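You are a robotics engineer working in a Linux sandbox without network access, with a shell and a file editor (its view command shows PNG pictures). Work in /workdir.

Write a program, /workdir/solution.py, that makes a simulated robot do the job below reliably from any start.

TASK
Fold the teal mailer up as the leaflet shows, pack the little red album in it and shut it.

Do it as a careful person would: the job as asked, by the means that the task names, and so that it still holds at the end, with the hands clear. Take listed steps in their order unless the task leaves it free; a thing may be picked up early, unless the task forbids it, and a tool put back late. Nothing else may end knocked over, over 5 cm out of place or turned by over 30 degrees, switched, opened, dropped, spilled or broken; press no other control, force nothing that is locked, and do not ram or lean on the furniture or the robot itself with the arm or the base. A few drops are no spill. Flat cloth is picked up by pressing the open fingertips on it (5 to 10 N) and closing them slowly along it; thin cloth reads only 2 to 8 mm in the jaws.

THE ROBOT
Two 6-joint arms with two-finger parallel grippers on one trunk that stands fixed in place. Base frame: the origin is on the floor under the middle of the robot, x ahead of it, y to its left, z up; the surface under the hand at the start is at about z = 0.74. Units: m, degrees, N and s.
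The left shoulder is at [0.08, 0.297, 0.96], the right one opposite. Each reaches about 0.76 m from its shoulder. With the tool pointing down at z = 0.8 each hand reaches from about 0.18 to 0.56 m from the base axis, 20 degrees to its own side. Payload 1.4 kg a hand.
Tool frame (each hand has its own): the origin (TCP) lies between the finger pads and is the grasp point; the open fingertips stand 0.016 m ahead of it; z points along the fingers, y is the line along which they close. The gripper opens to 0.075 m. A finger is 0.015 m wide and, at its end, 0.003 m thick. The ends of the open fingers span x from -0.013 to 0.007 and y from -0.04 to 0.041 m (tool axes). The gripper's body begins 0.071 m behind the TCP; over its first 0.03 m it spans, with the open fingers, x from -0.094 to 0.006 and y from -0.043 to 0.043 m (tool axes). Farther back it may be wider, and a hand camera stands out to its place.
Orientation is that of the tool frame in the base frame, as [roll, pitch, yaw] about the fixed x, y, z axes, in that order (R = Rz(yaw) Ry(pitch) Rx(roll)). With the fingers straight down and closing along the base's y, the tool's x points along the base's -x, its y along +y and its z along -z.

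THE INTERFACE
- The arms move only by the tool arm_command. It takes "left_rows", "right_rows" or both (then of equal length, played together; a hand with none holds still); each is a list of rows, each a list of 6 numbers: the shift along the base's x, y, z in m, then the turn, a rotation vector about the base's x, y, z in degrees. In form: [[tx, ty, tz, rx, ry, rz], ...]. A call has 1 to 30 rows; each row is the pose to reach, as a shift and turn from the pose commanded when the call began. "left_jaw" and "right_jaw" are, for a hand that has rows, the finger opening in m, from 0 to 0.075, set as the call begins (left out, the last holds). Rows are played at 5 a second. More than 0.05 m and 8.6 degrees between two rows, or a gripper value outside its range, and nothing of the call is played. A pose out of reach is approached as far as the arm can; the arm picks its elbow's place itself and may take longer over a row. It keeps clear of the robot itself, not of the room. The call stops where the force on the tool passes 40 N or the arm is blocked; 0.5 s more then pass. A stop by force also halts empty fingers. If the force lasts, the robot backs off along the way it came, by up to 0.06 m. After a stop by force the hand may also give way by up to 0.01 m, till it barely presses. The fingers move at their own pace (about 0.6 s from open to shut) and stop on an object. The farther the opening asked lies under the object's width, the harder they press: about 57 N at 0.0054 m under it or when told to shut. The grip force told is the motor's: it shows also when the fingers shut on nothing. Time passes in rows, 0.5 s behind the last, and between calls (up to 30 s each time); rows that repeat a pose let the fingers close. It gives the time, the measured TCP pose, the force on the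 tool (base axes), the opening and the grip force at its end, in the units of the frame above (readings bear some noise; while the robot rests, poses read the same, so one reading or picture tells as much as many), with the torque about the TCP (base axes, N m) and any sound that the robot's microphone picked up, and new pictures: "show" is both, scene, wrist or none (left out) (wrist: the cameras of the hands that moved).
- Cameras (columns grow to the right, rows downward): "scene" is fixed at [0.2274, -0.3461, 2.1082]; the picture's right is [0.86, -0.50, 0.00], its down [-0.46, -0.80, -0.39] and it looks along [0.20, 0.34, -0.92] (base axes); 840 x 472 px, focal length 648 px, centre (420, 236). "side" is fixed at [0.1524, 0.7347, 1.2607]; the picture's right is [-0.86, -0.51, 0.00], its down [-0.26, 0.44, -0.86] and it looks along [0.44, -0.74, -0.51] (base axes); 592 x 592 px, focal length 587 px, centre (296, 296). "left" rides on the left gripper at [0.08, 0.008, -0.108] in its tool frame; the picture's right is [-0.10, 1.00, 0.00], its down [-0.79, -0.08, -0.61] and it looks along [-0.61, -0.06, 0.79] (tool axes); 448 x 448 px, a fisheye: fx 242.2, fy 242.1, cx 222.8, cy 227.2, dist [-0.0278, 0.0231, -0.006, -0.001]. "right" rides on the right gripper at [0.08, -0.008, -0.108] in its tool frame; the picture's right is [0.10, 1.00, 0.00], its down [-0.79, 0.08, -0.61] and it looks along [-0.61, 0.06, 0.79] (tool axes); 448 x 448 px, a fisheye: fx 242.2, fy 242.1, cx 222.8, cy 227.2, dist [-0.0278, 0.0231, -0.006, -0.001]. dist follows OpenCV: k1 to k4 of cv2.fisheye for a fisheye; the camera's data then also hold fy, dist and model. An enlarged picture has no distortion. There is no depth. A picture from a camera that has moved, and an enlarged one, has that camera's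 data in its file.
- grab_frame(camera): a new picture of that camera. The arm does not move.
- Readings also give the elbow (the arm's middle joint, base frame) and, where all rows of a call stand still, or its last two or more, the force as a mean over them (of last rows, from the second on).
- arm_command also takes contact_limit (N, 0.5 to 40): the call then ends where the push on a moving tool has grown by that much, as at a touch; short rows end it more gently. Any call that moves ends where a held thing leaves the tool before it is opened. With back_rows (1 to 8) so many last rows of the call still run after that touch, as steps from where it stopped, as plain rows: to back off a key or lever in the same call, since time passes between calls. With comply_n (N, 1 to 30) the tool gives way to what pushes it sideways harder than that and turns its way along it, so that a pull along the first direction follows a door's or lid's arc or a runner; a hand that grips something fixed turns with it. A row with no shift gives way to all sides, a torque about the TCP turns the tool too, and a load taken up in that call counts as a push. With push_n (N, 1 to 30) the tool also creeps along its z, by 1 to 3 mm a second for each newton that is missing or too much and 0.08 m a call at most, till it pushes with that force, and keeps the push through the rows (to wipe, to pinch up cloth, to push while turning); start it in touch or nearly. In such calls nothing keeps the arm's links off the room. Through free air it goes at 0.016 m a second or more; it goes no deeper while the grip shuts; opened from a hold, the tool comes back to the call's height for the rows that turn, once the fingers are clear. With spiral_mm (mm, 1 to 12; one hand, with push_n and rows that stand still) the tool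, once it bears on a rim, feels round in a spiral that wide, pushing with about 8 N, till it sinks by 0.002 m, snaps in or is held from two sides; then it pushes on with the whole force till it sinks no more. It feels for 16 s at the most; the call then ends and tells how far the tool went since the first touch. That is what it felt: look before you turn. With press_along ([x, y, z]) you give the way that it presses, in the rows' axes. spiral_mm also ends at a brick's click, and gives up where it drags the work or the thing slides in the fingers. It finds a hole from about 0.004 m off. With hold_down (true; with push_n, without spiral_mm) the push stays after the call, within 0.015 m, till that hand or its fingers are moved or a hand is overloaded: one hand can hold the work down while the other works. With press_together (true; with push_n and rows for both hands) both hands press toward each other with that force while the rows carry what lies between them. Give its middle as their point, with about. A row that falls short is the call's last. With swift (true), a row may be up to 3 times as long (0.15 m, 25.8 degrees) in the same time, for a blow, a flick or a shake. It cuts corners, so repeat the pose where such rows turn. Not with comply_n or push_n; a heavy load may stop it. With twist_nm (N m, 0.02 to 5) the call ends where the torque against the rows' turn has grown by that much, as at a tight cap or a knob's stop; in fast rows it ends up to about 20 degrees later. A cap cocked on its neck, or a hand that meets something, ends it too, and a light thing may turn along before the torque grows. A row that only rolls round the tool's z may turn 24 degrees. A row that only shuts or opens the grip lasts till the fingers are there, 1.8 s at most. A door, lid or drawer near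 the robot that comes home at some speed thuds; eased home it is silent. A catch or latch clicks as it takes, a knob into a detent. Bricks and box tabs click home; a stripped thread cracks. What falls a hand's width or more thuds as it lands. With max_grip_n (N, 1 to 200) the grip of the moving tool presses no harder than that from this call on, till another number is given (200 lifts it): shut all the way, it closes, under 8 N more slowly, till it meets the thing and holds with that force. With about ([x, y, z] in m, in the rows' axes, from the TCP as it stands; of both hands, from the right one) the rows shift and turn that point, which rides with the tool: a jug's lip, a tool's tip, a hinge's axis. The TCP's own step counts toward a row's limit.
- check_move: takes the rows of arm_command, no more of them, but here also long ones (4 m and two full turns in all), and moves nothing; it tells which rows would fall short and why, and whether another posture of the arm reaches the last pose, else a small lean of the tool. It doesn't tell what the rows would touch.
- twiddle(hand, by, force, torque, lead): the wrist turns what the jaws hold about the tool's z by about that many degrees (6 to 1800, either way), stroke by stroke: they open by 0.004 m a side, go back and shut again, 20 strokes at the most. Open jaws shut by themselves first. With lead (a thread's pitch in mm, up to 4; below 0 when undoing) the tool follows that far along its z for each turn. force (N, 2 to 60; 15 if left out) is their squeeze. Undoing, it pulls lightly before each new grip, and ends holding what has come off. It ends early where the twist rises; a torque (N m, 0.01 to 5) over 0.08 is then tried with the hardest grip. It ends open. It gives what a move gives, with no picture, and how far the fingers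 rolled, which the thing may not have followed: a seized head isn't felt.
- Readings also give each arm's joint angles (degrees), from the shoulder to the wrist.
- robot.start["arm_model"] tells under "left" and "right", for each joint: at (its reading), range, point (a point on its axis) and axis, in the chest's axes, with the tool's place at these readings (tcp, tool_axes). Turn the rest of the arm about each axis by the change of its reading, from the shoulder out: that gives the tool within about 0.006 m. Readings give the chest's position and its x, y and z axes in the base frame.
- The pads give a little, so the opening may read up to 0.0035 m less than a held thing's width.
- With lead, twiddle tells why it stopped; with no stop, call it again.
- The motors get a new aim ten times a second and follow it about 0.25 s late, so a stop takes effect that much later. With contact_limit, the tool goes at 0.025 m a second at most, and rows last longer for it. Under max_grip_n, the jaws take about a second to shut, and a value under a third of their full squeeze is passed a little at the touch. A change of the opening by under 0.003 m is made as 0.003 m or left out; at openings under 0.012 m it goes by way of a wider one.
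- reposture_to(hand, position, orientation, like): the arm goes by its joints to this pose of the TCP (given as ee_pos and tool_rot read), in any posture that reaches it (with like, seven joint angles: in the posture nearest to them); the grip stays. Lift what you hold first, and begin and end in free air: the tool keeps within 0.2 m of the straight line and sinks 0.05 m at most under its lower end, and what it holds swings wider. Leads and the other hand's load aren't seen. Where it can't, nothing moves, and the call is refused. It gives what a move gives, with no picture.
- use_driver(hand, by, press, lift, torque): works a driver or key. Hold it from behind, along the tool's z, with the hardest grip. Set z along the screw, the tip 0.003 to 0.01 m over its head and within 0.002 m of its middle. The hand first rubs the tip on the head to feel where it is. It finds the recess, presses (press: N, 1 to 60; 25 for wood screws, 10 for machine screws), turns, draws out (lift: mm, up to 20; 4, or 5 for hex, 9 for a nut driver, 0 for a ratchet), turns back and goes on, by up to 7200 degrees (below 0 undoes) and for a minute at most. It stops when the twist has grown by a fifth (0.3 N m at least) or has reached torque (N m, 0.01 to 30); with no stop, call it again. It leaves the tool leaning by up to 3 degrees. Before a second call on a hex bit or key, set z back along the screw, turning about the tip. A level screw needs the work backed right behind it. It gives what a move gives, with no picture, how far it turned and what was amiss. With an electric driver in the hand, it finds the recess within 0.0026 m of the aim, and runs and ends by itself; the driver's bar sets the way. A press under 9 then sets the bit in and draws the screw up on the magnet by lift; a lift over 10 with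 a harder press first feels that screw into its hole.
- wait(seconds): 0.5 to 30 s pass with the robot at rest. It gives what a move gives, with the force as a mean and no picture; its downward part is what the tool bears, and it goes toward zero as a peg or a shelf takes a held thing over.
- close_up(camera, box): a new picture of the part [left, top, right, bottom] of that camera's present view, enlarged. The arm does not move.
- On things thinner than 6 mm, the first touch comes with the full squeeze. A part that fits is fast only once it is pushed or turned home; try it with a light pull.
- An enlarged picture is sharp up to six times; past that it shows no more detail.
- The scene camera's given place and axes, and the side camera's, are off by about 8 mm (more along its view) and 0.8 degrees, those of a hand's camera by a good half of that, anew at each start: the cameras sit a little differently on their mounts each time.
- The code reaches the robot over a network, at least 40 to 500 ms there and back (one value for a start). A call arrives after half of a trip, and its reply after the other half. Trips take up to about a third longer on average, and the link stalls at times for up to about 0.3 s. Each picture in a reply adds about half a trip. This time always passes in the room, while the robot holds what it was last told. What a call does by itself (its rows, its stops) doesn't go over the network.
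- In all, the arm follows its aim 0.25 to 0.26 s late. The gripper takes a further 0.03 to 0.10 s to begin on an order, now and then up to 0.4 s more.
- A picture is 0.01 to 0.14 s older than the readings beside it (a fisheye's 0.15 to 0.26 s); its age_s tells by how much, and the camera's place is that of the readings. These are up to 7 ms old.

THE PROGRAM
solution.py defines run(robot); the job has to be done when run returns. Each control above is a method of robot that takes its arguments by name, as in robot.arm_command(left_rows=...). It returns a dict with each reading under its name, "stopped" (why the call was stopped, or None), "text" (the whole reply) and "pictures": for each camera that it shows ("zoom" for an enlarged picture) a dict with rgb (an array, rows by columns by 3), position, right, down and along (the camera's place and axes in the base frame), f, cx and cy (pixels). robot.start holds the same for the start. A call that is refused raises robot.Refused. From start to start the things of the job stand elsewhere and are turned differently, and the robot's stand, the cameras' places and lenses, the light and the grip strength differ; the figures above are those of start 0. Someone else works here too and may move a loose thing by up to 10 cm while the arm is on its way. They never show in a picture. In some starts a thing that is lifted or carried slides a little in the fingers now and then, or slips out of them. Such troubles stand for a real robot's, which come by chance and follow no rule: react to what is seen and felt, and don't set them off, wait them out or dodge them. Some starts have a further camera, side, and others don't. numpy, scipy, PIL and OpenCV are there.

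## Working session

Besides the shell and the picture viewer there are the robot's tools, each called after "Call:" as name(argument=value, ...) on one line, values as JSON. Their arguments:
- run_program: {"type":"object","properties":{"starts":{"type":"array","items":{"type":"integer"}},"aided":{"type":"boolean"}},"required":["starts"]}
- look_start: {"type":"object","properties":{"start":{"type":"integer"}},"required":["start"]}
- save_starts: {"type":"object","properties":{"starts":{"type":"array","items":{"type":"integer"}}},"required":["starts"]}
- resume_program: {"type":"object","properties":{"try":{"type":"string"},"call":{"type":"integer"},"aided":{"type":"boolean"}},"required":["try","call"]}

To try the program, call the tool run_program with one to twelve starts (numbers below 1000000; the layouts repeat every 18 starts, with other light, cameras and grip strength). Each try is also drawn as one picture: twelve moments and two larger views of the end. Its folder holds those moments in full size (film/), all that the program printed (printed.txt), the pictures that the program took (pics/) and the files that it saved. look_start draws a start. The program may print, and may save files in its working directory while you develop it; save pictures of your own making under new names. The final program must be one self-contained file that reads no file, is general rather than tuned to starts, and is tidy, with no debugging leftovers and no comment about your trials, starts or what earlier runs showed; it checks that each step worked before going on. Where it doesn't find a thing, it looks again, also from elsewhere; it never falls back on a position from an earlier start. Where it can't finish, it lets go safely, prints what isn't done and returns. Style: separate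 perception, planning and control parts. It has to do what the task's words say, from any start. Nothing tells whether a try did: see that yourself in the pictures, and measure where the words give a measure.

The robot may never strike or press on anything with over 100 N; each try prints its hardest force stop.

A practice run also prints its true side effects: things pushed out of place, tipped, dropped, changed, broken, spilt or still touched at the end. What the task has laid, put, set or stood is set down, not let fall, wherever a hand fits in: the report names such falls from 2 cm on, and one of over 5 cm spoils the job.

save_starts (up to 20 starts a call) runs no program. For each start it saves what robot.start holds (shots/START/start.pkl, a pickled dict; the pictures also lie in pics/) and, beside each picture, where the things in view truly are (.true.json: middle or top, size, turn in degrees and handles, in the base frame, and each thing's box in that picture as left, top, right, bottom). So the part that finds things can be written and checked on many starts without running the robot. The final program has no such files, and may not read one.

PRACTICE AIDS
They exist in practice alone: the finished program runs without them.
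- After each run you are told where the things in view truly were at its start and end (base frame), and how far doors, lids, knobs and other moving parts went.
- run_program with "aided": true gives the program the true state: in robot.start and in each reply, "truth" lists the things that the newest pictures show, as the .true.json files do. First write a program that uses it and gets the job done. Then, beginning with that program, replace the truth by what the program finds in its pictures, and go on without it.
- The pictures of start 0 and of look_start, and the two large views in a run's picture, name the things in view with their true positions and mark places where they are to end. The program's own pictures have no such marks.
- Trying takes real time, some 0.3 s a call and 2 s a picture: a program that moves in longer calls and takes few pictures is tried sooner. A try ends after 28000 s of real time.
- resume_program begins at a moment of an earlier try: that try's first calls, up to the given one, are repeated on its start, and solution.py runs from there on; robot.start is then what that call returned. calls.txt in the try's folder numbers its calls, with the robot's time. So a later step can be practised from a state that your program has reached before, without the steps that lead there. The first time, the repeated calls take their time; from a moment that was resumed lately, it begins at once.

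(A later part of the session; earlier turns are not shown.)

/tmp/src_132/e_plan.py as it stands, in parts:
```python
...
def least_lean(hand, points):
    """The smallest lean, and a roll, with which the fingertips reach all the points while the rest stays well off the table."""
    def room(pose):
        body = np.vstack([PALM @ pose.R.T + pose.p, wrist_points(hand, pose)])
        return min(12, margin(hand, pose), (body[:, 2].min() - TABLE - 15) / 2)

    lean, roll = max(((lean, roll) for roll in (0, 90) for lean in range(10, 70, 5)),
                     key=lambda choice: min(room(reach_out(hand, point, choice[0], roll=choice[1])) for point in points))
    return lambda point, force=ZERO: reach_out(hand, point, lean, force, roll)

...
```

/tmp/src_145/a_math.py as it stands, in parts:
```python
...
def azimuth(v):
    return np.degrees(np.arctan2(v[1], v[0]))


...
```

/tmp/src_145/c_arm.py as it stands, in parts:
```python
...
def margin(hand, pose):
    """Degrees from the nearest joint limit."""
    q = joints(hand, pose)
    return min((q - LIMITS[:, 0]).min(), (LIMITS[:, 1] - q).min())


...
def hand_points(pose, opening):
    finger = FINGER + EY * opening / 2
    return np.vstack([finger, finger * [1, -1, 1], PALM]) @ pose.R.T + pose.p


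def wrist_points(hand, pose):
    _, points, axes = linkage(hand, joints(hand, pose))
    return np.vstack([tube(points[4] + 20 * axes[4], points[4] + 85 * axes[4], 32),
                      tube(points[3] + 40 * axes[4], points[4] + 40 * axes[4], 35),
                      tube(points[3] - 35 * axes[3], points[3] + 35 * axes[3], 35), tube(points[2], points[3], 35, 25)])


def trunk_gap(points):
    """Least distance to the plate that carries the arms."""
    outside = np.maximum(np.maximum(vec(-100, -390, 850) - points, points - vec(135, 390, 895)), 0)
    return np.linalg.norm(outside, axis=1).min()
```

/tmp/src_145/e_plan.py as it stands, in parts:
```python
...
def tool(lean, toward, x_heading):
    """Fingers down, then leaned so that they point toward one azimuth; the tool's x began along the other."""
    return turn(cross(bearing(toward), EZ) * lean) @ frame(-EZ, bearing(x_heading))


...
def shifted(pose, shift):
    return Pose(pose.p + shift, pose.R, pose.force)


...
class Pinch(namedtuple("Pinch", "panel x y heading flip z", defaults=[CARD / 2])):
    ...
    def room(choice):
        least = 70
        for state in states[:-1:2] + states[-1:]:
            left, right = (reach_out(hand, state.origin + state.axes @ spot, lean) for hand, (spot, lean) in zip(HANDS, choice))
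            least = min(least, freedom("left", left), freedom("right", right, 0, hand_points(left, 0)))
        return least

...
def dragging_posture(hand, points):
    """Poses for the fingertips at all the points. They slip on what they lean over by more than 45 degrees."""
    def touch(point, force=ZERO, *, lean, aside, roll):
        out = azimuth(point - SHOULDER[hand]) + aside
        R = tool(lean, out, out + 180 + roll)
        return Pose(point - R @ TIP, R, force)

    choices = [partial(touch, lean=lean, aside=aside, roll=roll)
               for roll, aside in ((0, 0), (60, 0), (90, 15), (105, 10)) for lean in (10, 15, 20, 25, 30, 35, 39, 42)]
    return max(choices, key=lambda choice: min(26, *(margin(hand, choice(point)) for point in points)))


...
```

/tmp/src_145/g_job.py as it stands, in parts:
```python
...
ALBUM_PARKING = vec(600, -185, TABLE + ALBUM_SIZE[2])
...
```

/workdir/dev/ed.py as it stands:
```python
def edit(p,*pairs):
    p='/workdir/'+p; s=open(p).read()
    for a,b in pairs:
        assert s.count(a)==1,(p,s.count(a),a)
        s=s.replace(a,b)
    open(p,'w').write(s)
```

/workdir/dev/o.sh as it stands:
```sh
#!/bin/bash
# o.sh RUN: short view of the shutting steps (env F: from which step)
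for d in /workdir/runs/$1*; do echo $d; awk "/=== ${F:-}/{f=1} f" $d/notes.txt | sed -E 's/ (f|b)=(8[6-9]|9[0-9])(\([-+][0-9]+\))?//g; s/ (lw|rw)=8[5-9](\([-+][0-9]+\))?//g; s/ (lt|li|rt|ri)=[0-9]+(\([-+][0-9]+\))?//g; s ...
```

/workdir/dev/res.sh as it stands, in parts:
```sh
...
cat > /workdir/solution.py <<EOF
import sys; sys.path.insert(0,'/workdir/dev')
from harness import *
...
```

```bash
cd /workdir; cat > /tmp/t1.py <<'EOF'
import sys; sys.path.insert(0,'/workdir/src')
from j_run import *
hand='right'
def touch(point, force=ZERO, *, lean, aside, roll):
    out = azimuth(point - SHOULDER[hand]) + aside
    R = tool(lean, out, out + 180 + roll)
    return Pose(point - R @ TIP, R, force)
p=vec(270,-113,762)
c=dragging_posture(hand,[p+40*EZ,p,ALBUM_PARKING]); print(c.keywords)
for lean in (-10,0,5,10,15,20,25):
  for roll,aside in ((0,0),(60,0),(90,15)):
    q=touch(p,lean=lean,aside=aside,roll=roll)
    print(lean,roll,'margin',round(margin(hand,q)), 'end',round(margin(hand,touch(ALBUM_PARKING,lean=lean,aside=aside,roll=roll))),'trunk',round(trunk_gap(hand_points(q,0))), round(trunk_gap(hand_points(shifted(q,40*EZ),75))), 'wrist',round(trunk_gap(wrist_points(hand,q))))
EOF
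python /tmp/t1.py; grep -h "moved\|omeone" runs/1[34]*/printed.txt 2>/dev/null | head -5; ls runs/145_start323; cat dev/harness.py | head -120
```

```text
{'lean': 20, 'aside': 0, 'roll': 0}
-10 0 margin 43 end -59 trunk 63 74 wrist 179
-10 60 margin 45 end -49 trunk 85 64 wrist 143
-10 90 margin 22 end -33 trunk 43 31 wrist 110
0 0 margin 55 end -37 trunk 47 52 wrist 159
0 60 margin 50 end -27 trunk 74 54 wrist 124
0 90 margin 22 end -13 trunk 35 23 wrist 98
5 0 margin 49 end -26 trunk 38 42 wrist 148
5 60 margin 44 end -17 trunk 67 48 wrist 114
5 90 margin 21 end 17 trunk 29 19 wrist 91
10 0 margin 43 end -16 trunk 29 33 wrist 137
10 60 margin 38 end 5 trunk 60 43 wrist 104
10 90 margin 21 end 17 trunk 24 15 wrist 84
15 0 margin 37 end 10 trunk 21 25 wrist 124
15 60 margin 33 end 28 trunk 53 37 wrist 93
15 90 margin 20 end 17 trunk 20 12 wrist 77
20 0 margin 32 end 30 trunk 14 17 wrist 111
20 60 margin 27 end 42 trunk 46 31 wrist 83
20 90 margin 20 end 17 trunk 15 8 wrist 68
25 0 margin 26 end 43 trunk 8 8 wrist 98
25 60 margin 22 end 52 trunk 39 26 wrist 71
25 90 margin 15 end 17 trunk 13 6 wrist 59
album_0067.pkl
album_0073.pkl
album_0088.pkl
album_0094.pkl
album_0109.pkl
album_0115.pkl
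album_0130.pkl
album_0136.pkl
album_0151.pkl
album_0157.pkl
calls.txt
film
film.png
look_0066.jpg
look_0066.pkl
look_0083.jpg
look_0083.pkl
look_0087.jpg
look_0087.pkl
look_0104.jpg
look_0104.pkl
look_0108.jpg
look_0108.pkl
look_0125.jpg
look_0125.pkl
look_0129.jpg
look_0129.pkl
look_0146.jpg
look_0146.pkl
look_0150.jpg
look_0150.pkl
notes.txt
pics
printed.txt
sightings.pkl
solution.py
state_104.pkl
state_125.pkl
state_146.pkl
state_62.pkl
state_83.pkl
"""dev wrapper: notes, truth comparison, overlays, state save/resume"""
import sys,pickle,time,os,traceback,copy; sys.path.insert(0,'/workdir/src')
import g_job,f_control,e_plan,d_see,h_fold,i_shut,j_run
from j_run import *
np.set_printoptions(precision=1,suppress=True,linewidth=200)
LOG=open('notes.txt','a')
def note(*a): print(*a,file=LOG,flush=True)
ab=lambda k:''.join(w[0] for w in k.split())
TRUE={'front wall':'front','back wall':'back','lid':'lid','tuck flap':'tuck'}
for s in ('left','right'): TRUE.update({f'{s} front ear':f'{s} front ear',f'{s} back ear':f'{s} back ear',f'{s} lid wing':f'{s} wing',f'{s} outer wall':f'{s} outer',f'{s} wall top':f'{s} top',f'{s} inner wall':f'{s} inner'})
class Proxy:
    def __init__(s,robot,side=True):
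        s.robot=robot; s.n=0; s.truth={}; s.Refused=robot.Refused; s.start=dict(robot.start); s.last=robot.start; s.take(robot.start)
        if not side: s.start['pictures']={k:v for k,v in s.start['pictures'].items() if k!='side'}
    def take(s,r):
        if 'left_ee_pos' in r: s.last=r
        for t in r.get('truth') or []: s.truth[t['name'].replace('teal mailer ','')]=dict(t,n=s.n)
    def __getattr__(s,name):
        def call(**k):
            s.n+=1; r=getattr(s.robot,name)(**k); s.take(r)
            extra=[l[:150] for l in r['text'].split('\n') if l and not any(l.startswith(x) for x in ('time','left_','right_','chest','left joints allow','right joints allow','stops so far'))] if name=='arm_command' else [name+' '+l for l in r['text'].split('\n') if 'heard' in l]
            if extra: note('   !',s.n,extra)
            return r
        return call
G={}
def draw(view,m,size=400):
    im=np.ascontiguousarray(view.data['rgb'][...,::-1]).copy(); st=m.stacked(); P=rim_points(st); px=view.project(P); vis=unhidden(st,rim_points(st,out=1.0),view.position)
    for p,v in zip(px,vis):
        if v and np.abs(p).max()<5000: cv2.circle(im,(int(p[0]*8),int(p[1]*8)),7,(255,0,255),-1,cv2.LINE_AA,3)
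    H,W=im.shape[:2]
    if W>H: c=int(np.clip(np.median(px[:,0]),H//2,W-H//2)); im=im[:,c-H//2:c+H//2]
    return cv2.resize(im,(size,size),interpolation=cv2.INTER_AREA)
def compare(box,since):
    R=G['robot']; T=R.truth; out=[]; m=T.get('teal mailer')
    if m and m['n']>=since:
        off=G.get('off',np.zeros(3)); p=turn(EZ*off[2])@(np.array([*m['centre'][:2],0])*1000-G.get('c0',ZERO))+G.get('c0',ZERO)+[*off[:2],0]
        out.append(f"dxy={(box.origin-p)[:2].round().astype(int)} dyaw={box['yaw']-m['yaw']-off[2]:.0f} tilt={m['tilt']}")
    for k,v in T.items():
        if k in TRUE and v['n']>=since and (abs(v['now'])>4 or abs(box[TRUE[k]])>4) and not (TRUE[k] in G['bench'].locked and abs(v['now']-90)<3):
            e=box[TRUE[k]]-v['now']; out.append(f"{ab(TRUE[k])}={v['now']:.0f}"+(f"({e:+.0f})" if abs(e)>=2.5 else ''))
    return ' '.join(out)
def seen(views,fit,spread):
    R=G['robot']; m=fit.box; box=G['bench'].box
    note(f"  [{R.n}] look {m.origin[:2].round().astype(int)} {m['yaw']:.0f} z{m['z']-TABLE:.0f} p{m['pitch']:.0f} r{m['roll']:.0f} n{fit.agreeing} b{100*bare_share(views,m):.0f} |",compare(m,R.n-len(views)+1) if R.truth else ' '.join(f"{ab(k)}={m[k]:.0f}" for k in HINGES if abs(m[k])>4 and k not in G['bench'].locked))
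    cv2.imwrite(f'look_{R.n:04d}.jpg',np.hstack([draw(v,m) for v in views]))
    pickle.dump(([({k:(cv2.imencode('.png',x)[1] if k=='rgb' else x) for k,x in v.data.items()},v.position,v.axes) for v in views],dict(box),spread,dict(m),{k:v for k,v in R.truth.items() if v['n']>R.n-len(views)},G.get('off'),G.get('c0')),open(f'look_{R.n:04d}.pkl','wb'))
def say(tag,hand,tip=TIP):
    b=G['bench']; a=b.hands[hand]; p=a.pose; r=G['robot'].last
    note(f"  [{G['robot'].n}] {tag} {hand[0]} {b.box.own(p.p+p.R@tip).round().astype(int)} e={((p.p-a.aim.p)@b.box.axes).round().astype(int)} F={(np.array(r[hand+'_contact_force'])@b.box.axes).round().astype(int)} w={a.opening:.1f}")
def way_logged(hand,*a,**k):
    t=time.time(); way,cost=e_plan.plan_way(hand,*a,**k)
    if cost>3: note(f'    [{G["robot"].n}] travel {hand} cost {cost:.1f}')
    return way,cost
def album_logged(views,*a,**k):
    A=d_see.find_album(views,*a,**k); t=G['robot'].truth.get('little red album')
    note(f'  [{G["robot"].n}] album',A and (A.centre.round(),round(A.yaw)),(A.centre[:2]-np.array(t['centre'][:2])*1000-G.get('off',ZERO)[:2],round(wrap(A.yaw-t['yaw'],180))) if A and t else '')
    pickle.dump(([({k:(cv2.imencode('.png',x)[1] if k=='rgb' else x) for k,x in v.data.items()},v.position,v.axes) for v in views],a,t,G.get('off')),open(f'album_{G["robot"].n:04d}.pkl','wb')); return A
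def solve_logged(S,box):
    out=d_see.solve_arm_errors(S,box); pickle.dump((S,dict(box)),open('sightings.pkl','wb')); t=G['robot'].truth.get('teal mailer')
    if t: G['c0']=np.array([*t['centre'][:2],0])*1000; G['off']=np.r_[out[1].origin[:2]-G['c0'][:2],out[1]['yaw']-t['yaw']]
    note('  calib',[len(v) for v in S.values()],f'misfit {out[2]:.2f}','off',G.get('off')); return out
g_job.seen=seen; g_job.plan_way=way_logged; g_job.find_album=i_shut.find_album=album_logged; g_job.solve_arm_errors=solve_logged; g_job.say=say; g_job.note=note
def save(name):
    b=G['bench']; R=G['robot']
    if G.get('saved')==R.n: return
    G['saved']=R.n
    st=dict(n=R.n,arms=b.hands.arms,offsets=b.eyes.offsets,fixed={k:v.data for k,v in b.eyes.fixed.items()},bench={k:v for k,v in vars(b).items() if k not in('hands','eyes')},G={k:G[k] for k in('off','c0') if k in G})
    pickle.dump(st,open(f'state_{R.n}.pkl','wb')); note(f'=== {name} done at call {R.n}')
def peek(tag):
    if G.get("nopeek"): return
    b=G['bench']; R=G['robot']; n=R.n; b.eyes.enlarged('scene',b.box.cloud()); T=R.truth; m=T.get('teal mailer')
    note(f'  [{R.n}] peek {tag}:',f"tilt={m['tilt']}" if m and m['tilt']>1 else '',*[f"{ab(TRUE[k])}={v['now']:.0f}" for k,v in T.items() if k in TRUE and v['n']>n and abs(v['now'])>G.get('least',4) and not (TRUE[k] in b.locked and abs(v['now']-90)<3)])
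def grips(): note('   grips',*[f'{h[0]}:{g.x:.0f},{g.y:.0f},{g.heading:.0f}' for h,g in G['bench'].grips.items()])
for M in (g_job,h_fold,i_shut,j_run): M.mark=save; M.say=say; M.note=note; M.peek=peek; M.grips=grips
def begin(robot,resume=None,side=True):
    R=G['robot']=Proxy(robot,side)
    if resume:
        st=pickle.load(open(f'/workdir/runs/{resume[0]}/state_{resume[1]}.pkl','rb')); R.n=st['n']; G.update(st['G'])
        b=Bench.__new__(Bench); b.hands=Hands.__new__(Hands); b.hands.robot=R; b.hands.heard=''; b.hands.arms=st['arms']
        b.eyes=Eyes.__new__(Eyes); b.eyes.robot=R; b.eyes.hands=b.hands; b.eyes.offsets=st['offsets']; b.eyes.fixed={k:View(v) for k,v in st['fixed'].items() if side or k=='scene'}; b.attempt=0; vars(b).update(st['bench'])
    else: b=Bench(R)
    G['bench']=b; return b
def steps(robot,names,resume=None,side=True):
    b=begin(robot,resume,side)
    for f in names:
        try: f(b)
        except Setback as e: note('SETBACK',f.__name__,e,'at call',G['robot'].n); return
        except Exception: note(traceback.format_exc()[-900:]); return
        save(f.__name__)
def stages(robot,first=0,last=99,resume=None,side=True,extra=()):
    b=begin(robot,resume,side)
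    for _,*S in list(extra)+STAGES[first:last]:
        try: carry_out(b,S)
        except Setback as e: note('GAVE UP',e,'at call',G['robot'].n); break
        except Exception: note(traceback.format_exc()[-900:]); return
    if last>=len(STAGES):
        for h in HANDS:
            with suppress(Setback): b.withdraw(h)
```

```bash
cd /workdir; cat dev/ed.py; python - <<'EOF'
import sys; sys.path.insert(0,'/workdir/dev')
from ed import edit
edit('src/e_plan.py',("""    choices = [partial(touch, lean=lean, aside=aside, roll=roll)
               for roll, aside in ((0, 0), (60, 0), (90, 15), (105, 10)) for lean in (10, 15, 20, 25, 30, 35, 39, 42)]
    return max(choices, key=lambda choice: min(26, *(margin(hand, choice(point)) for point in points)))
""","""    def room(pose):
        return min(26, margin(hand, pose), 0.6 * trunk_gap(hand_points(pose, 40)))

    choices = [partial(touch, lean=lean, aside=aside, roll=roll)
               for roll, aside in ((0, 0), (60, 0), (90, 15), (105, 10)) for lean in (10, 15, 20, 25, 30, 35, 39, 42)]
    return max(choices, key=lambda choice: min(room(choice(point)) for point in points))
"""))
EOF
cat > /tmp/t2.py <<'EOF'
import sys; sys.path.insert(0,'/workdir/src')
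from j_run import *
hand='right'
for x in (230,250,270,300,330,370,450,700,740):
  out=[]
  for y in (0,-110,-200,-300):
    p=vec(x,y,762); pts=[p+40*EZ,p,ALBUM_PARKING]
    c=dragging_posture(hand,pts); k=c.keywords
    out.append(f"l{k['lean']} r{k['roll']} m{min(margin(hand,c(q)) for q in pts):.0f} t{min(trunk_gap(hand_points(c(p),0)),trunk_gap(hand_points(c(pts[0]),75))):.0f}")
  print(x,' | '.join(out))
EOF
python /tmp/t2.py; dev/res.sh 145_start323 62 1
```

```text
def edit(p,*pairs):
    p='/workdir/'+p; s=open(p).read()
    for a,b in pairs:
        assert s.count(a)==1,(p,s.count(a),a)
        s=s.replace(a,b)
    open(p,'w').write(s)
230 l15 r0 m10 t11 | l10 r60 m5 t0 | l15 r60 m14 t11 | l10 r90 m6 t0
250 l20 r0 m30 t21 | l15 r60 m28 t14 | l15 r60 m18 t32 | l10 r90 m11 t16
270 l15 r60 m28 t25 | l15 r60 m28 t36 | l15 r60 m22 t52 | l15 r60 m17 t32
300 l20 r0 m30 t60 | l15 r60 m28 t71 | l15 r60 m28 t81 | l15 r60 m23 t62
330 l20 r0 m30 t84 | l20 r0 m30 t66 | l20 r0 m30 t53 | l20 r0 m29 t51
370 l20 r0 m30 t118 | l20 r0 m30 t102 | l20 r0 m30 t92 | l20 r0 m30 t91
450 l20 r0 m30 t189 | l20 r0 m30 t177 | l20 r0 m30 t171 | l20 r0 m30 t171
700 l42 r90 m8 t405 | l42 r60 m24 t412 | l42 r0 m27 t392 | l42 r0 m33 t393
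740 l42 r105 m-19 t434 | l42 r90 m9 t438 | l42 r90 m17 t435 | l42 r90 m17 t436
```

Call:
resume_program(try="145_start323", call=62, aided=true)

```text
start 323: the program ran to its end; ended at 1049 s after 588 calls; force stops 0; side effects: none; picture: runs/146_start323/film.png
truly, at the start (base frame, m): teal mailer middle [0.338, 0.124, 0.741], turned -61.0 degrees; little red album middle [0.368, -0.132, 0.751], turned 30.0 degrees; teal mailer inside top [0.342, 0.126, 0.743], turned -61.0 degrees; teal mailer left outer wall middle [0.281, 0.23, 0.741], turned to -0.0 degrees (shut 90.0, open 0.0); teal mailer left back ear middle [0.357, 0.266, 0.741], turned to 0.0 degrees (shut 90.0, open 0.0); teal mailer left wall top middle [0.266, 0.256, 0.741], turned to 0.0 degrees (shut 90.0, open 0.0); teal mailer left inner wall middle [0.252, 0.282, 0.741], turned to 0.0 degrees (shut 90.0, open 0.0); teal mailer back wall middle [0.413, 0.166, 0.741], turned to -0.0 degrees (shut 90.0, open 0.0); teal mailer left front ear middle [0.209, 0.186, 0.741], turned to -0.0 degrees (shut 90.0, open 0.0); teal mailer left lid wing middle [0.44, 0.295, 0.741], turned to 0.0 degrees (shut 90.0, open 0.0); teal mailer front wall middle [0.264, 0.083, 0.741], turned to 0.0 degrees (shut 90.0, open 0.0); teal mailer lid middle [0.487, 0.206, 0.741], turned to -0.0 degrees (shut 90.0, open 0.0); teal mailer right back ear middle [0.468, 0.063, 0.741], turned to 0.0 degrees (shut 90.0, open 0.0); teal mailer right outer wall middle [0.396, 0.019, 0.741], turned to -0.0 degrees (shut 90.0, open 0.0); teal mailer tuck flap middle [0.557, 0.244, 0.741], turned to -0.0 degrees (shut 90.0, open 0.0); teal mailer right lid wing middle [0.537, 0.118, 0.741], turned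 to 0.0 degrees (shut 90.0, open 0.0)
truly, at the end (base frame, m): teal mailer middle [0.42, 0.019, 0.741], turned -48.0 degrees; little red album middle [0.423, 0.012, 0.754], turned 42.0 degrees; teal mailer inside top [0.423, 0.022, 0.743], turned -48.0 degrees; teal mailer left wall top middle [0.361, 0.087, 0.794], turned to 92.0 degrees (shut 90.0, open 0.0); teal mailer left back ear middle [0.385, 0.108, 0.766], turned to 89.5 degrees (shut 90.0, open 0.0); teal mailer left outer wall middle [0.358, 0.089, 0.768], turned to 89.5 degrees (shut 90.0, open 0.0); teal mailer left inner wall middle [0.363, 0.084, 0.768], turned to 87.2 degrees (shut 90.0, open 0.0); teal mailer left lid wing middle [0.366, 0.081, 0.773], turned to 88.8 degrees (shut 90.0, open 0.0); teal mailer left front ear middle [0.336, 0.064, 0.767], turned to 89.5 degrees (shut 90.0, open 0.0); teal mailer right front ear middle [0.455, -0.07, 0.767], turned to 89.5 degrees (shut 90.0, open 0.0); teal mailer front wall middle [0.376, -0.02, 0.768], turned to 89.6 degrees (shut 90.0, open 0.0); teal mailer back wall middle [0.464, 0.058, 0.768], turned to 90.9 degrees (shut 90.0, open 0.0); teal mailer tuck flap middle [0.378, -0.018, 0.767], turned to 88.0 degrees (shut 90.0, open 0.0); teal mailer lid middle [0.421, 0.02, 0.792], turned to 91.4 degrees (shut 90.0, open 0.0); teal mailer right wall top middle [0.48, -0.048, 0.795], turned to 89.5 degrees (shut 90.0, open 0.0); teal mailer right outer wall middle [0.482, -0.051, 0.768], turned to 89.5 degrees (shut 90.0, open 0.0)
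truly, parts that move: teal mailer left outer wall turns from 90 (shut) to 0 (open) degrees: -0 at the start, -0 to 90.5 on the way, 89.5 at the end; teal mailer left back ear turns from 90 (shut) to 0 (open) degrees: 0 at the start, -11.6 to 154.5 on the way, 89.5 at the end; teal mailer left wall top turns from 90 (shut) to 0 (open) degrees: 0 at the start, 0 to 96.5 on the way, 92 at the end; teal mailer left inner wall turns from 90 (shut) to 0 (open) degrees: 0 at the start, -1.4 to 111.5 on the way, 87.2 at the end; teal mailer back wall turns from 90 (shut) to 0 (open) degrees: -0 at the start, -0 to 92.3 on the way, 90.9 at the end; teal mailer left front ear turns from 90 (shut) to 0 (open) degrees: -0 at the start, -11.4 to 145.4 on the way, 89.5 at the end; teal mailer left lid wing turns from 90 (shut) to 0 (open) degrees: 0 at the start, -3.2 to 94.9 on the way, 88.8 at the end; teal mailer front wall turns from 90 (shut) to 0 (open) degrees: 0 at the start, 0 to 140.1 on the way, 89.6 at the end
```

```bash
cd /workdir; F=lower_lid N=70 dev/o.sh 145_start328
```

```text
/workdir/runs/145_start328
=== lower_lid done at call 534
 look z1 p0 r-1 n526 b4 | tilt=0 l=52 t=-4(-3)
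 wedge r [ 2 -83 32] e=[ 2 -7 6] stop l [-3 56 45]  tilt=2 l=86 t=56
 look z1 p0 r-1 n438 b2 | tilt=0 l=74 t=28(+4)
=== bend_tuck done at call 553
 look z0 p0 r-1 n440 b2 | tilt=0 l=73 t=28(+4)
 astride r [ 0 -103 64] e=[-1 0 0] stop l [-3 62 44]  l=74 t=27
 astride r [ 2 -93 62] e=[ 1 -3 1] stop l [-2 61 44]  l=73 t=32
 astride r [ 2 -85 60] e=[ 1 -2 3] stop l [-1 63 45]  tilt=3 l=73 t=45
 astride r [ 2 -83 60] e=[1 0 4] stop l [-1 63 45]  tilt=3 l=73 t=47
 astride r [ 2 -78 61] e=[1 4 6] stop l [-1 64 45]  tilt=5 l=73 t=52
 astride r [ 0 -54 68] e=[-1 25 14] stop l [-2 60 49]  l=53 t=101
 look z2 p0 r-0 n366 b3 | tilt=0 l=48 t=115
SETBACK overfold_tuck the finger lost the tuck flap's edge
 look z-1 p1 r1 n452 b12 | tilt=0 l=63(-3) t=66(-35)
=== recover done at call 587
 look z-2 p1 r0 n367 b15 | tilt=0 l=63(-5) t=66(-36)
 press r [ -3 -34 82] e=[-2 -3 -1]  l=75 t=66
 look z-0 p1 r0 n386 b9 | tilt=0 l=75(+22) t=66(-34)
=== lower_tuck_edge done at call 600
 look z1 p0 r-0 n313 b5 | tilt=0 l=78(+20) t=66(-34)
 astride r [ 1 -69 2] e=[ 1 15 18] stop l [ 0 65 43]  l=86 t=49
 astride r [ -1 -58 60] e=[-1 27 7] stop l [ 1 67 49]  l=56 t=67
 look z1 p-0 r-1 n363 b2 | tilt=0 l=56 t=67
 ! 622 ['stopped in row 5 (right hand): the held thing left the tool; the commanded pose is now the measured one']
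 astride r [ 0 -38 64] e=[-1 15 6] stop l [ 1 63 53]  l=42 t=84
SETBACK overfold_tuck the finger lost the tuck flap's edge
 look z-1 p3 r-1 n344 b10 | tilt=0 t=63(-69)
=== recover done at call 635
 look z0 p1 r-1 n356 b3 | tilt=0 l=42(+13) t=63(-66)
 wedge r [ 1 -74 30] e=[1 1 2] stop l [-2 58 43]  l=84 t=72
 look z0 p0 r-1 n399 b2 | tilt=0 l=78 t=66
=== bend_tuck done at call 652
 look z1 p-0 r-1 n403 b2 | tilt=0 l=76 t=66
 astride r [ 2 -86 34] e=[1 1 1] stop l [-1 62 44]  l=78 t=66
 astride r [ 1 -63 61] e=[0 8 4] stop l [ 0 63 47]  l=60 t=93
 look z0 p-0 r-1 n390 b2 | tilt=0 l=60 t=93
 astride r [ 1 -49 61] e=[0 5 2] stop l [ 0 63 48]  l=58 t=110
 look z0 p-0 r-1 n345 b2 | tilt=0 l=58 t=110
 astride r [ 2 -34 63] e=[0 0 2] stop l [ 0 63 49]  l=55 t=125
 look z1 p-0 r-1 n360 b2 | tilt=0 l=55 t=125
 astride r [ 2 -22 63] e=[ 1 -2 1] stop l [ 1 62 49]  l=54 t=139
 astride r [ 2 -22 63] e=[ 1 -3 0] stop l [ 1 62 49]  l=54 t=140
 astride r [ 1 -38 64] e=[ 1 -1 0] stop l [ 1 63 50]  l=48 t=113
 astride r [ 2 -67 93] e=[0 3 3] stop l [ 1 63 50]  l=47 t=73
 look z-0 p0 r-1 n564 b2 | tilt=0 l=47 t=73
=== overfold_tuck done at call 694
 look z-0 p0 r-1 n579 b2 | tilt=0 l=47 t=73
 flap r [ 0 -39 93] e=[-1 4 4] stop l [ 0 62 50]  l=55 t=122
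 astride r [ 0 -45 81] e=[-1 -2 -2] stop l [ 0 62 50]  l=60 t=115
 astride r [ 0 -44 76] e=[-1 0 -1] stop l [-1 62 50]  l=62 t=119
 astride r [ 0 -45 74] e=[-2 2 4] stop l [-1 62 50]  l=62 t=117
 astride r [ 0 -46 62] e=[-2 5 1] stop l [ 0 62 50]  l=71 t=123
 astride r [ 0 -46 61] e=[-2 9 5] stop l [ 0 62 50]  l=72 t=123
 astride r [ 1 -47 59] e=[-2 12 7] stop l [ 0 62 50]  l=73 t=123
 open r [ 1 -67 68] e=[-1 2 2]  l=71 t=102
 look z0 p0 r-1 n474 b3 | tilt=0 l=71(-3) t=102
=== enter_tuck done at call 722
 look z1 p1 r-1 n463 b7 | tilt=0 l=71 t=102
 press r [ 0 -38 51] e=[-1 -3 -5]  l=91 t=88
 look z-1 p1 r-0 n405 b5 | tilt=0 t=88
=== press_lid done at call 739
```

```bash
cd /workdir; cat src/d_see.py | sed -n 1,235p; ls runs/145_start328/look_0[5-7]*.pkl | xargs -n1 basename | tr '\n' ' '
```

```text
from b_mailer import *
from c_arm import *

TEAL, WOOD = 0.62, 0.17


class View:
    """A picture with its camera. tint is 0 on the table, about 0.3 on grey things and 1 on teal card."""

    def __init__(self, picture):
        self.data = picture
        self.position = 1000 * np.array(picture["position"], float)
        self.axes = frame(picture["along"], np.array(picture["right"], float))
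        self.rgb = cv2.GaussianBlur(np.asarray(picture["rgb"], "f4"), (0, 0), 0.8) + 6
        self.size = self.rgb.shape[:2]
        tint = np.log((self.rgb[..., 1] + self.rgb[..., 2]) / 2 / self.rgb[..., 0])
        wood = tint[(tint < -0.27) & (tint > -0.75) & (self.rgb[..., 0] > 90)]
        self.table_tint = float(np.median(wood)) if wood.size > 500 else -0.5
        self.tint = np.where(self.rgb.max(2) > 20, tint - self.table_tint, 0.35).astype("f4")
        evidence = (self.tint > TEAL).astype("f4") - (self.tint < WOOD)
        self.evidence = cv2.resize(evidence, None, fx=0.25, fy=0.25, interpolation=cv2.INTER_AREA)
        self.scale = 1.0

    def move(self, offset):
        """Shift (mm) and turn (degrees) the camera in its own axes."""
        self.position, self.axes = self.position + self.axes @ offset[:3], self.axes @ turn(offset[3:])

    def project(self, points, offset=None):
        d = self.data
        c = (points - self.position) @ self.axes
        if offset is not None:
            c = (c - offset[:3]) @ turn(offset[3:])
        if d.get("dist") is None:
            xy = c[..., :2] / np.maximum(c[..., 2:], 1.0)
        else:
            r = np.hypot(c[..., :1], c[..., 1:2]) + 1e-9
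            a = np.arctan2(r, c[..., 2:])
            xy = c[..., :2] / r * a * np.polyval([*d["dist"][::-1], 1], np.minimum(a, 1.5) ** 2)
        return xy * [d["f"], d.get("fy") or d["f"]] + [d["cx"] - 0.5, d["cy"] - 0.5]

    def red(self):
        r, g, b = self.rgb.transpose(2, 0, 1)
        return cv2.morphologyEx(((g - b < 0.3 * (r - b)) & (self.tint < 0)).astype("u1"), cv2.MORPH_OPEN, np.ones((2, 2)))

    def density(self, points):
        """Pixels per millimetre."""
        return self.data["f"] / np.linalg.norm(points - self.position, axis=-1)


def sample(image, pixels, outside):
    pixels = pixels.astype("f4")
    return cv2.remap(image, pixels[..., 0], pixels[..., 1], cv2.INTER_LINEAR, borderValue=outside)


def painted(polygons, shape, scale=1.0):
    mask = np.zeros(shape, "u1")
    for polygon in polygons:
        cv2.fillPoly(mask, [np.clip((polygon + 0.5) * scale * 8 - 4, -30000, 30000).astype("i4")], 1, shift=3)
    return mask


def by_panel(pixels):
    return np.split(pixels, np.flatnonzero(np.diff(RIM.panel)) + 1)


def rim_points(stacked, lift=0.0, chosen=slice(None), out=0.0):
    """Outline points in the base frame, lift mm above the middle of the card and out mm beyond the edge."""
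    R, t = stacked
    panel = RIM.panel[chosen]
    local = RIM.point[chosen] + out * RIM.normal[chosen] + np.multiply.outer(lift, EZ)
    return np.einsum("nij,nj->ni", R[panel], local) + t[panel]


def unhidden(stacked, points, eye):
    """Which of the points no panel hides from the eye."""
    R, t = stacked
    near = np.einsum("pji,pnj->pni", R, points - t[:, None]) - EZ * CARD / 2
    far = (np.einsum("pji,pj->pi", R, eye - t) - EZ * CARD / 2)[:, None]
    hit = near + (far - near) * (near[..., 2:] / (near[..., 2:] - far[..., 2:] + 1e-9))
    crossed = (near[..., 2] * far[..., 2] < 0) & (np.abs(near[..., 2]) > 0.5)
    return ~(crossed & (panel_at(hit) == np.arange(len(R))[:, None])).any(0)


Matches = namedtuple("Matches", "chosen lift target normal density")


def rim_profiles(view, stacked, offset, lift):
    """Pixels of the outline points, outward normals in the picture, pixels per mm, and which points can be used."""
    points = rim_points(stacked, lift)
    pixels, density = view.project(points, offset), view.density(points)
    along = pixels - np.roll(pixels, 1, 0)
    length = np.linalg.norm(along, axis=1)
    normal = along[:, ::-1] * [1, -1] / (length[:, None] + 1e-9)
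    outward = view.project(rim_points(stacked, lift, out=1.0), offset) - pixels
    normal *= np.where(np.sum(normal * outward, 1) < 0, -1, 1)[:, None]
    inside = ((pixels > 0) & (pixels < view.size[::-1])).all(1)
    return pixels, normal, density, inside & ~RIM.corner & (length > density)


def match_silhouette(view, stacked, offset, reach):
    """Pair points of the model's silhouette with the edge of the teal, looking up to reach mm away."""
    R, t = stacked
    lift = (np.sign(np.einsum("ni,ni->n", R[:, :, 2], view.position - t) - CARD / 2) * CARD / 2)[RIM.panel]
    pixels, normal, density, usable = rim_profiles(view, stacked, offset, lift)
    beside = sample(painted(by_panel(pixels), view.size), pixels[:, None] + normal[:, None] * vec(2.5, 5)[:, None], 1)
    chosen = np.flatnonzero(usable & (beside.max(1) == 0))
    if not chosen.size:
        return None
    pixels, normal, density = pixels[chosen], normal[chosen], density[chosen]
    half = int(min(60, reach * density.max())) + 6
    steps = np.arange(-half, half + 1.0)
    line = pixels[:, None] + normal[:, None] * steps[:, None]
    tint = sample(view.tint, line, 0.35)
    teal = tint > TEAL
    edge = np.zeros_like(teal)
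    edge[:, 5:-6] = teal[:, 4:-7] & teal[:, 5:-6] & ~teal[:, 6:-5] & ~teal[:, 7:-4] & ~teal[:, 9:-2]
    rows, k = np.arange(len(chosen)), np.argmin(np.where(edge, np.abs(steps), 1e3), 1).clip(5, len(steps) - 7)
    window = line[rows[:, None], k[:, None] + np.arange(-2, 5)]
    colour = sample(view.rgb, window, 0)
    level = (colour[..., 1] + colour[..., 2]) / 2 - colour[..., 0] * np.exp(view.table_tint + 0.5)
    shift = steps[k] - 2.5 + np.clip((level - level[:, -1:]) / (level[:, :1] - level[:, -1:] + 1e-3), 0, 1).sum(1)
    bright = colour[:, -1].min(1) > 110
    unshaded = (tint[rows, k + 4] < WOOD) | (shift > 1.5) | (bright & (reach < 10))
    framed = ((window[:, -1] > 1) & (window[:, -1] < np.subtract(view.size[::-1], 2))).all(1)
    good = edge[rows, k] & (np.abs(shift) < reach * density + 1) & unshaded & framed
    return Matches(chosen[good], lift[chosen[good]], (pixels + normal * shift[:, None])[good], normal[good], density[good])


def match_cut_edges(view, stacked, offset, reach):
    """Pair cut edges that face the camera with brown lines that have teal on both sides."""
    pixels, normal, density, usable = rim_profiles(view, stacked, offset, 0.0)
    points = rim_points(stacked)
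    width = np.abs(np.sum((view.project(rim_points(stacked, CARD), offset) - pixels) * normal, 1))
    facing = np.sum((rim_points(stacked, out=1.0) - points) * (view.position - points), 1) > 0
    chosen = np.flatnonzero(usable & RIM.cut & facing & (width > 1.5) & (width < 24))
    chosen = chosen[unhidden(stacked, rim_points(stacked, 0.0, chosen, 1.0), view.position)]
    if not chosen.size:
        return None
    pixels, normal, density = pixels[chosen], normal[chosen], density[chosen]
    pace = np.maximum(width[chosen], 3) / 4
    half = int(min(50, (reach * density / pace).max())) + 6
    steps = np.arange(-half, half + 1.0) * pace[:, None]
    line = pixels[:, None] + normal[:, None] * steps[..., None]
    sideways = (normal[:, ::-1] * [1, -1] * density[:, None])[:, None]
    tint = np.mean([sample(view.tint, line + sideways * s, 0.35) for s in (-2, 0, 2)], 0)
    flanks = np.minimum(np.roll(tint, 4, 1), np.roll(tint, -4, 1))
    dip = np.where(flanks > TEAL, flanks - (tint + np.roll(tint, 1, 1) + np.roll(tint, -1, 1)) / 3, 0)
    peak = (dip > 0.3) & (dip >= np.roll(dip, 1, 1)) & (dip >= np.roll(dip, -1, 1))
    peak[:, :4] = peak[:, -4:] = False
    rows, k = np.arange(len(chosen))[:, None], np.argmin(np.where(peak, np.abs(steps), 1e3), 1).clip(4, 2 * half - 4)[:, None]
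    window = k + np.arange(-3, 4)
    depth = np.maximum(flanks[rows, k] - tint[rows, window], 1e-3)
    shift = (depth * steps[rows, window]).sum(1) / depth.sum(1)
    good = peak[rows, k][:, 0] & (np.abs(shift) < reach * density + 1)
    return Matches(chosen[good], np.zeros(good.sum()), (pixels + normal * shift[:, None])[good], normal[good], density[good])


Fit = namedtuple("Fit", "box offsets information agreeing")


def fit_edges(views, box, spread, camera_spread=None, reaches=(12, 12, 8, 8, 5, 5, 3, 3), start=None):
    """Fit the entries of box named in spread to the card's edges; with camera_spread also each camera's offset."""
    names = list(spread)
    cameras = np.tile(np.repeat(camera_spread, 3), len(views)) if camera_spread else np.zeros(0)
    prior, sigma = np.r_[[box[n] for n in names], 0 * cameras], np.r_[list(spread.values()), cameras]
    x = np.r_[[(start or box)[n] for n in names], 0 * cameras]

    def unpack(x):
        return box.but(zip(names, x)), list(x[len(names):].reshape(-1, 6)) or [None] * len(views)

    def misfit(x, pairs):
        model, offsets = unpack(x)
        stacked = model.stacked()
        return np.concatenate([np.zeros(0)] + [
            np.sum((views[i].project(rim_points(stacked, m.lift, m.chosen), offsets[i]) - m.target) * m.normal, 1) / m.density
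            for i, m in pairs])

    for reach in reaches:
        model, offsets = unpack(x)
        stacked = model.stacked()
        pairs = [(i, m) for i, view in enumerate(views) for match in (match_silhouette, match_cut_edges)
                 if (m := match(view, stacked, offsets[i], reach))]
        error = misfit(x, pairs)
        J = np.array([misfit(x + 0.01 * e, pairs) - error for e in np.eye(len(x))]).T / 0.01
        step = np.zeros(len(x))
        for _ in range(4):
            weight = 0.3 / (1 + ((error + J @ step) / (reach / 3)) ** 2) / max(1, reach / 5) ** 2
            information = J.T @ (J * weight[:, None]) + np.diag(sigma ** -2.0)
            step = -np.linalg.solve(information, J.T @ (weight * error) + (x - prior) / sigma ** 2)
        x = x + step
    return Fit(*unpack(x), information, int((np.abs(error + J @ step) < 1.5).sum()))


def overlap(views, box):
    """Area in square millimetres of teal under the model's silhouette, less that of bare table."""
    points = rim_points(box.stacked())
    return sum(16 * float(view.evidence[painted(by_panel(view.project(points)), view.evidence.shape, 0.25) > 0].sum())
               / view.scale ** 2 for view in views)


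def search(score, values, spread, rounds=(1.0, 0.5, 0.25)):
    """Improve the dict of values one entry at a time, with steps in proportion to its spread."""
    best = score(values)
    for scale in rounds:
        for name, sigma in spread.items():
            centre = values
            for k in (-2, -1, 1, 2):
                trial = {**centre, name: centre[name] + k * scale * sigma}
                if (merit := score(trial)) > best:
                    best, values = merit, trial
    return values


def best_fit(views, fits):
    return max(fits, key=lambda fit: fit.agreeing + overlap(views, fit.box) / 30)


def bare_share(views, box):
    """How much of the model's silhouette lies on bare table rather than on teal."""
    points = rim_points(box.stacked())
    under = np.concatenate([view.evidence[painted(by_panel(view.project(points)), view.evidence.shape, 0.25) > 0] for view in views])
    return (under < -0.5).sum() / max(1, (np.abs(under) > 0.5).sum())


def fit_mailer(views, box, spread):
    """Refine the expected state: roughly by areas where it is very uncertain, then by edges."""
    rough = {name: sigma for name, sigma in spread.items() if sigma >= (6 if name in POSE else 8)}
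    start = search(lambda m: overlap(views, Mailer(m)) - 60 * sum(((m[n] - box[n]) / s) ** 2 for n, s in rough.items()),
                   box, rough, (1.0, 0.7, 0.5, 0.25))
    return best_fit(views, [fit_edges(views, box, spread, start=guess) for guess in ([box, start] if rough else [box])])


def relocate(views, box):
    """The place where the mailer fits best, if it has been moved as it is."""
    return Mailer(search(lambda m: overlap(views, Mailer(m)), box, dict(x=30, y=30, yaw=12), (1, 1, 0.5, 0.5, 0.25, 0.12)))
look_0501.pkl look_0507.pkl look_0515.pkl look_0525.pkl look_0534.pkl look_0544.pkl look_0553.pkl look_0559.pkl look_0576.pkl look_0587.pkl look_0593.pkl look_0600.pkl look_0609.pkl look_0621.pkl look_0635.pkl look_0643.pkl look_0652.pkl look_0660.pkl look_0669.pkl look_0675.pkl look_0681.pkl look_0694.pkl look_0699.pkl look_0722.pkl look_0730.pkl look_0739.pkl 
```

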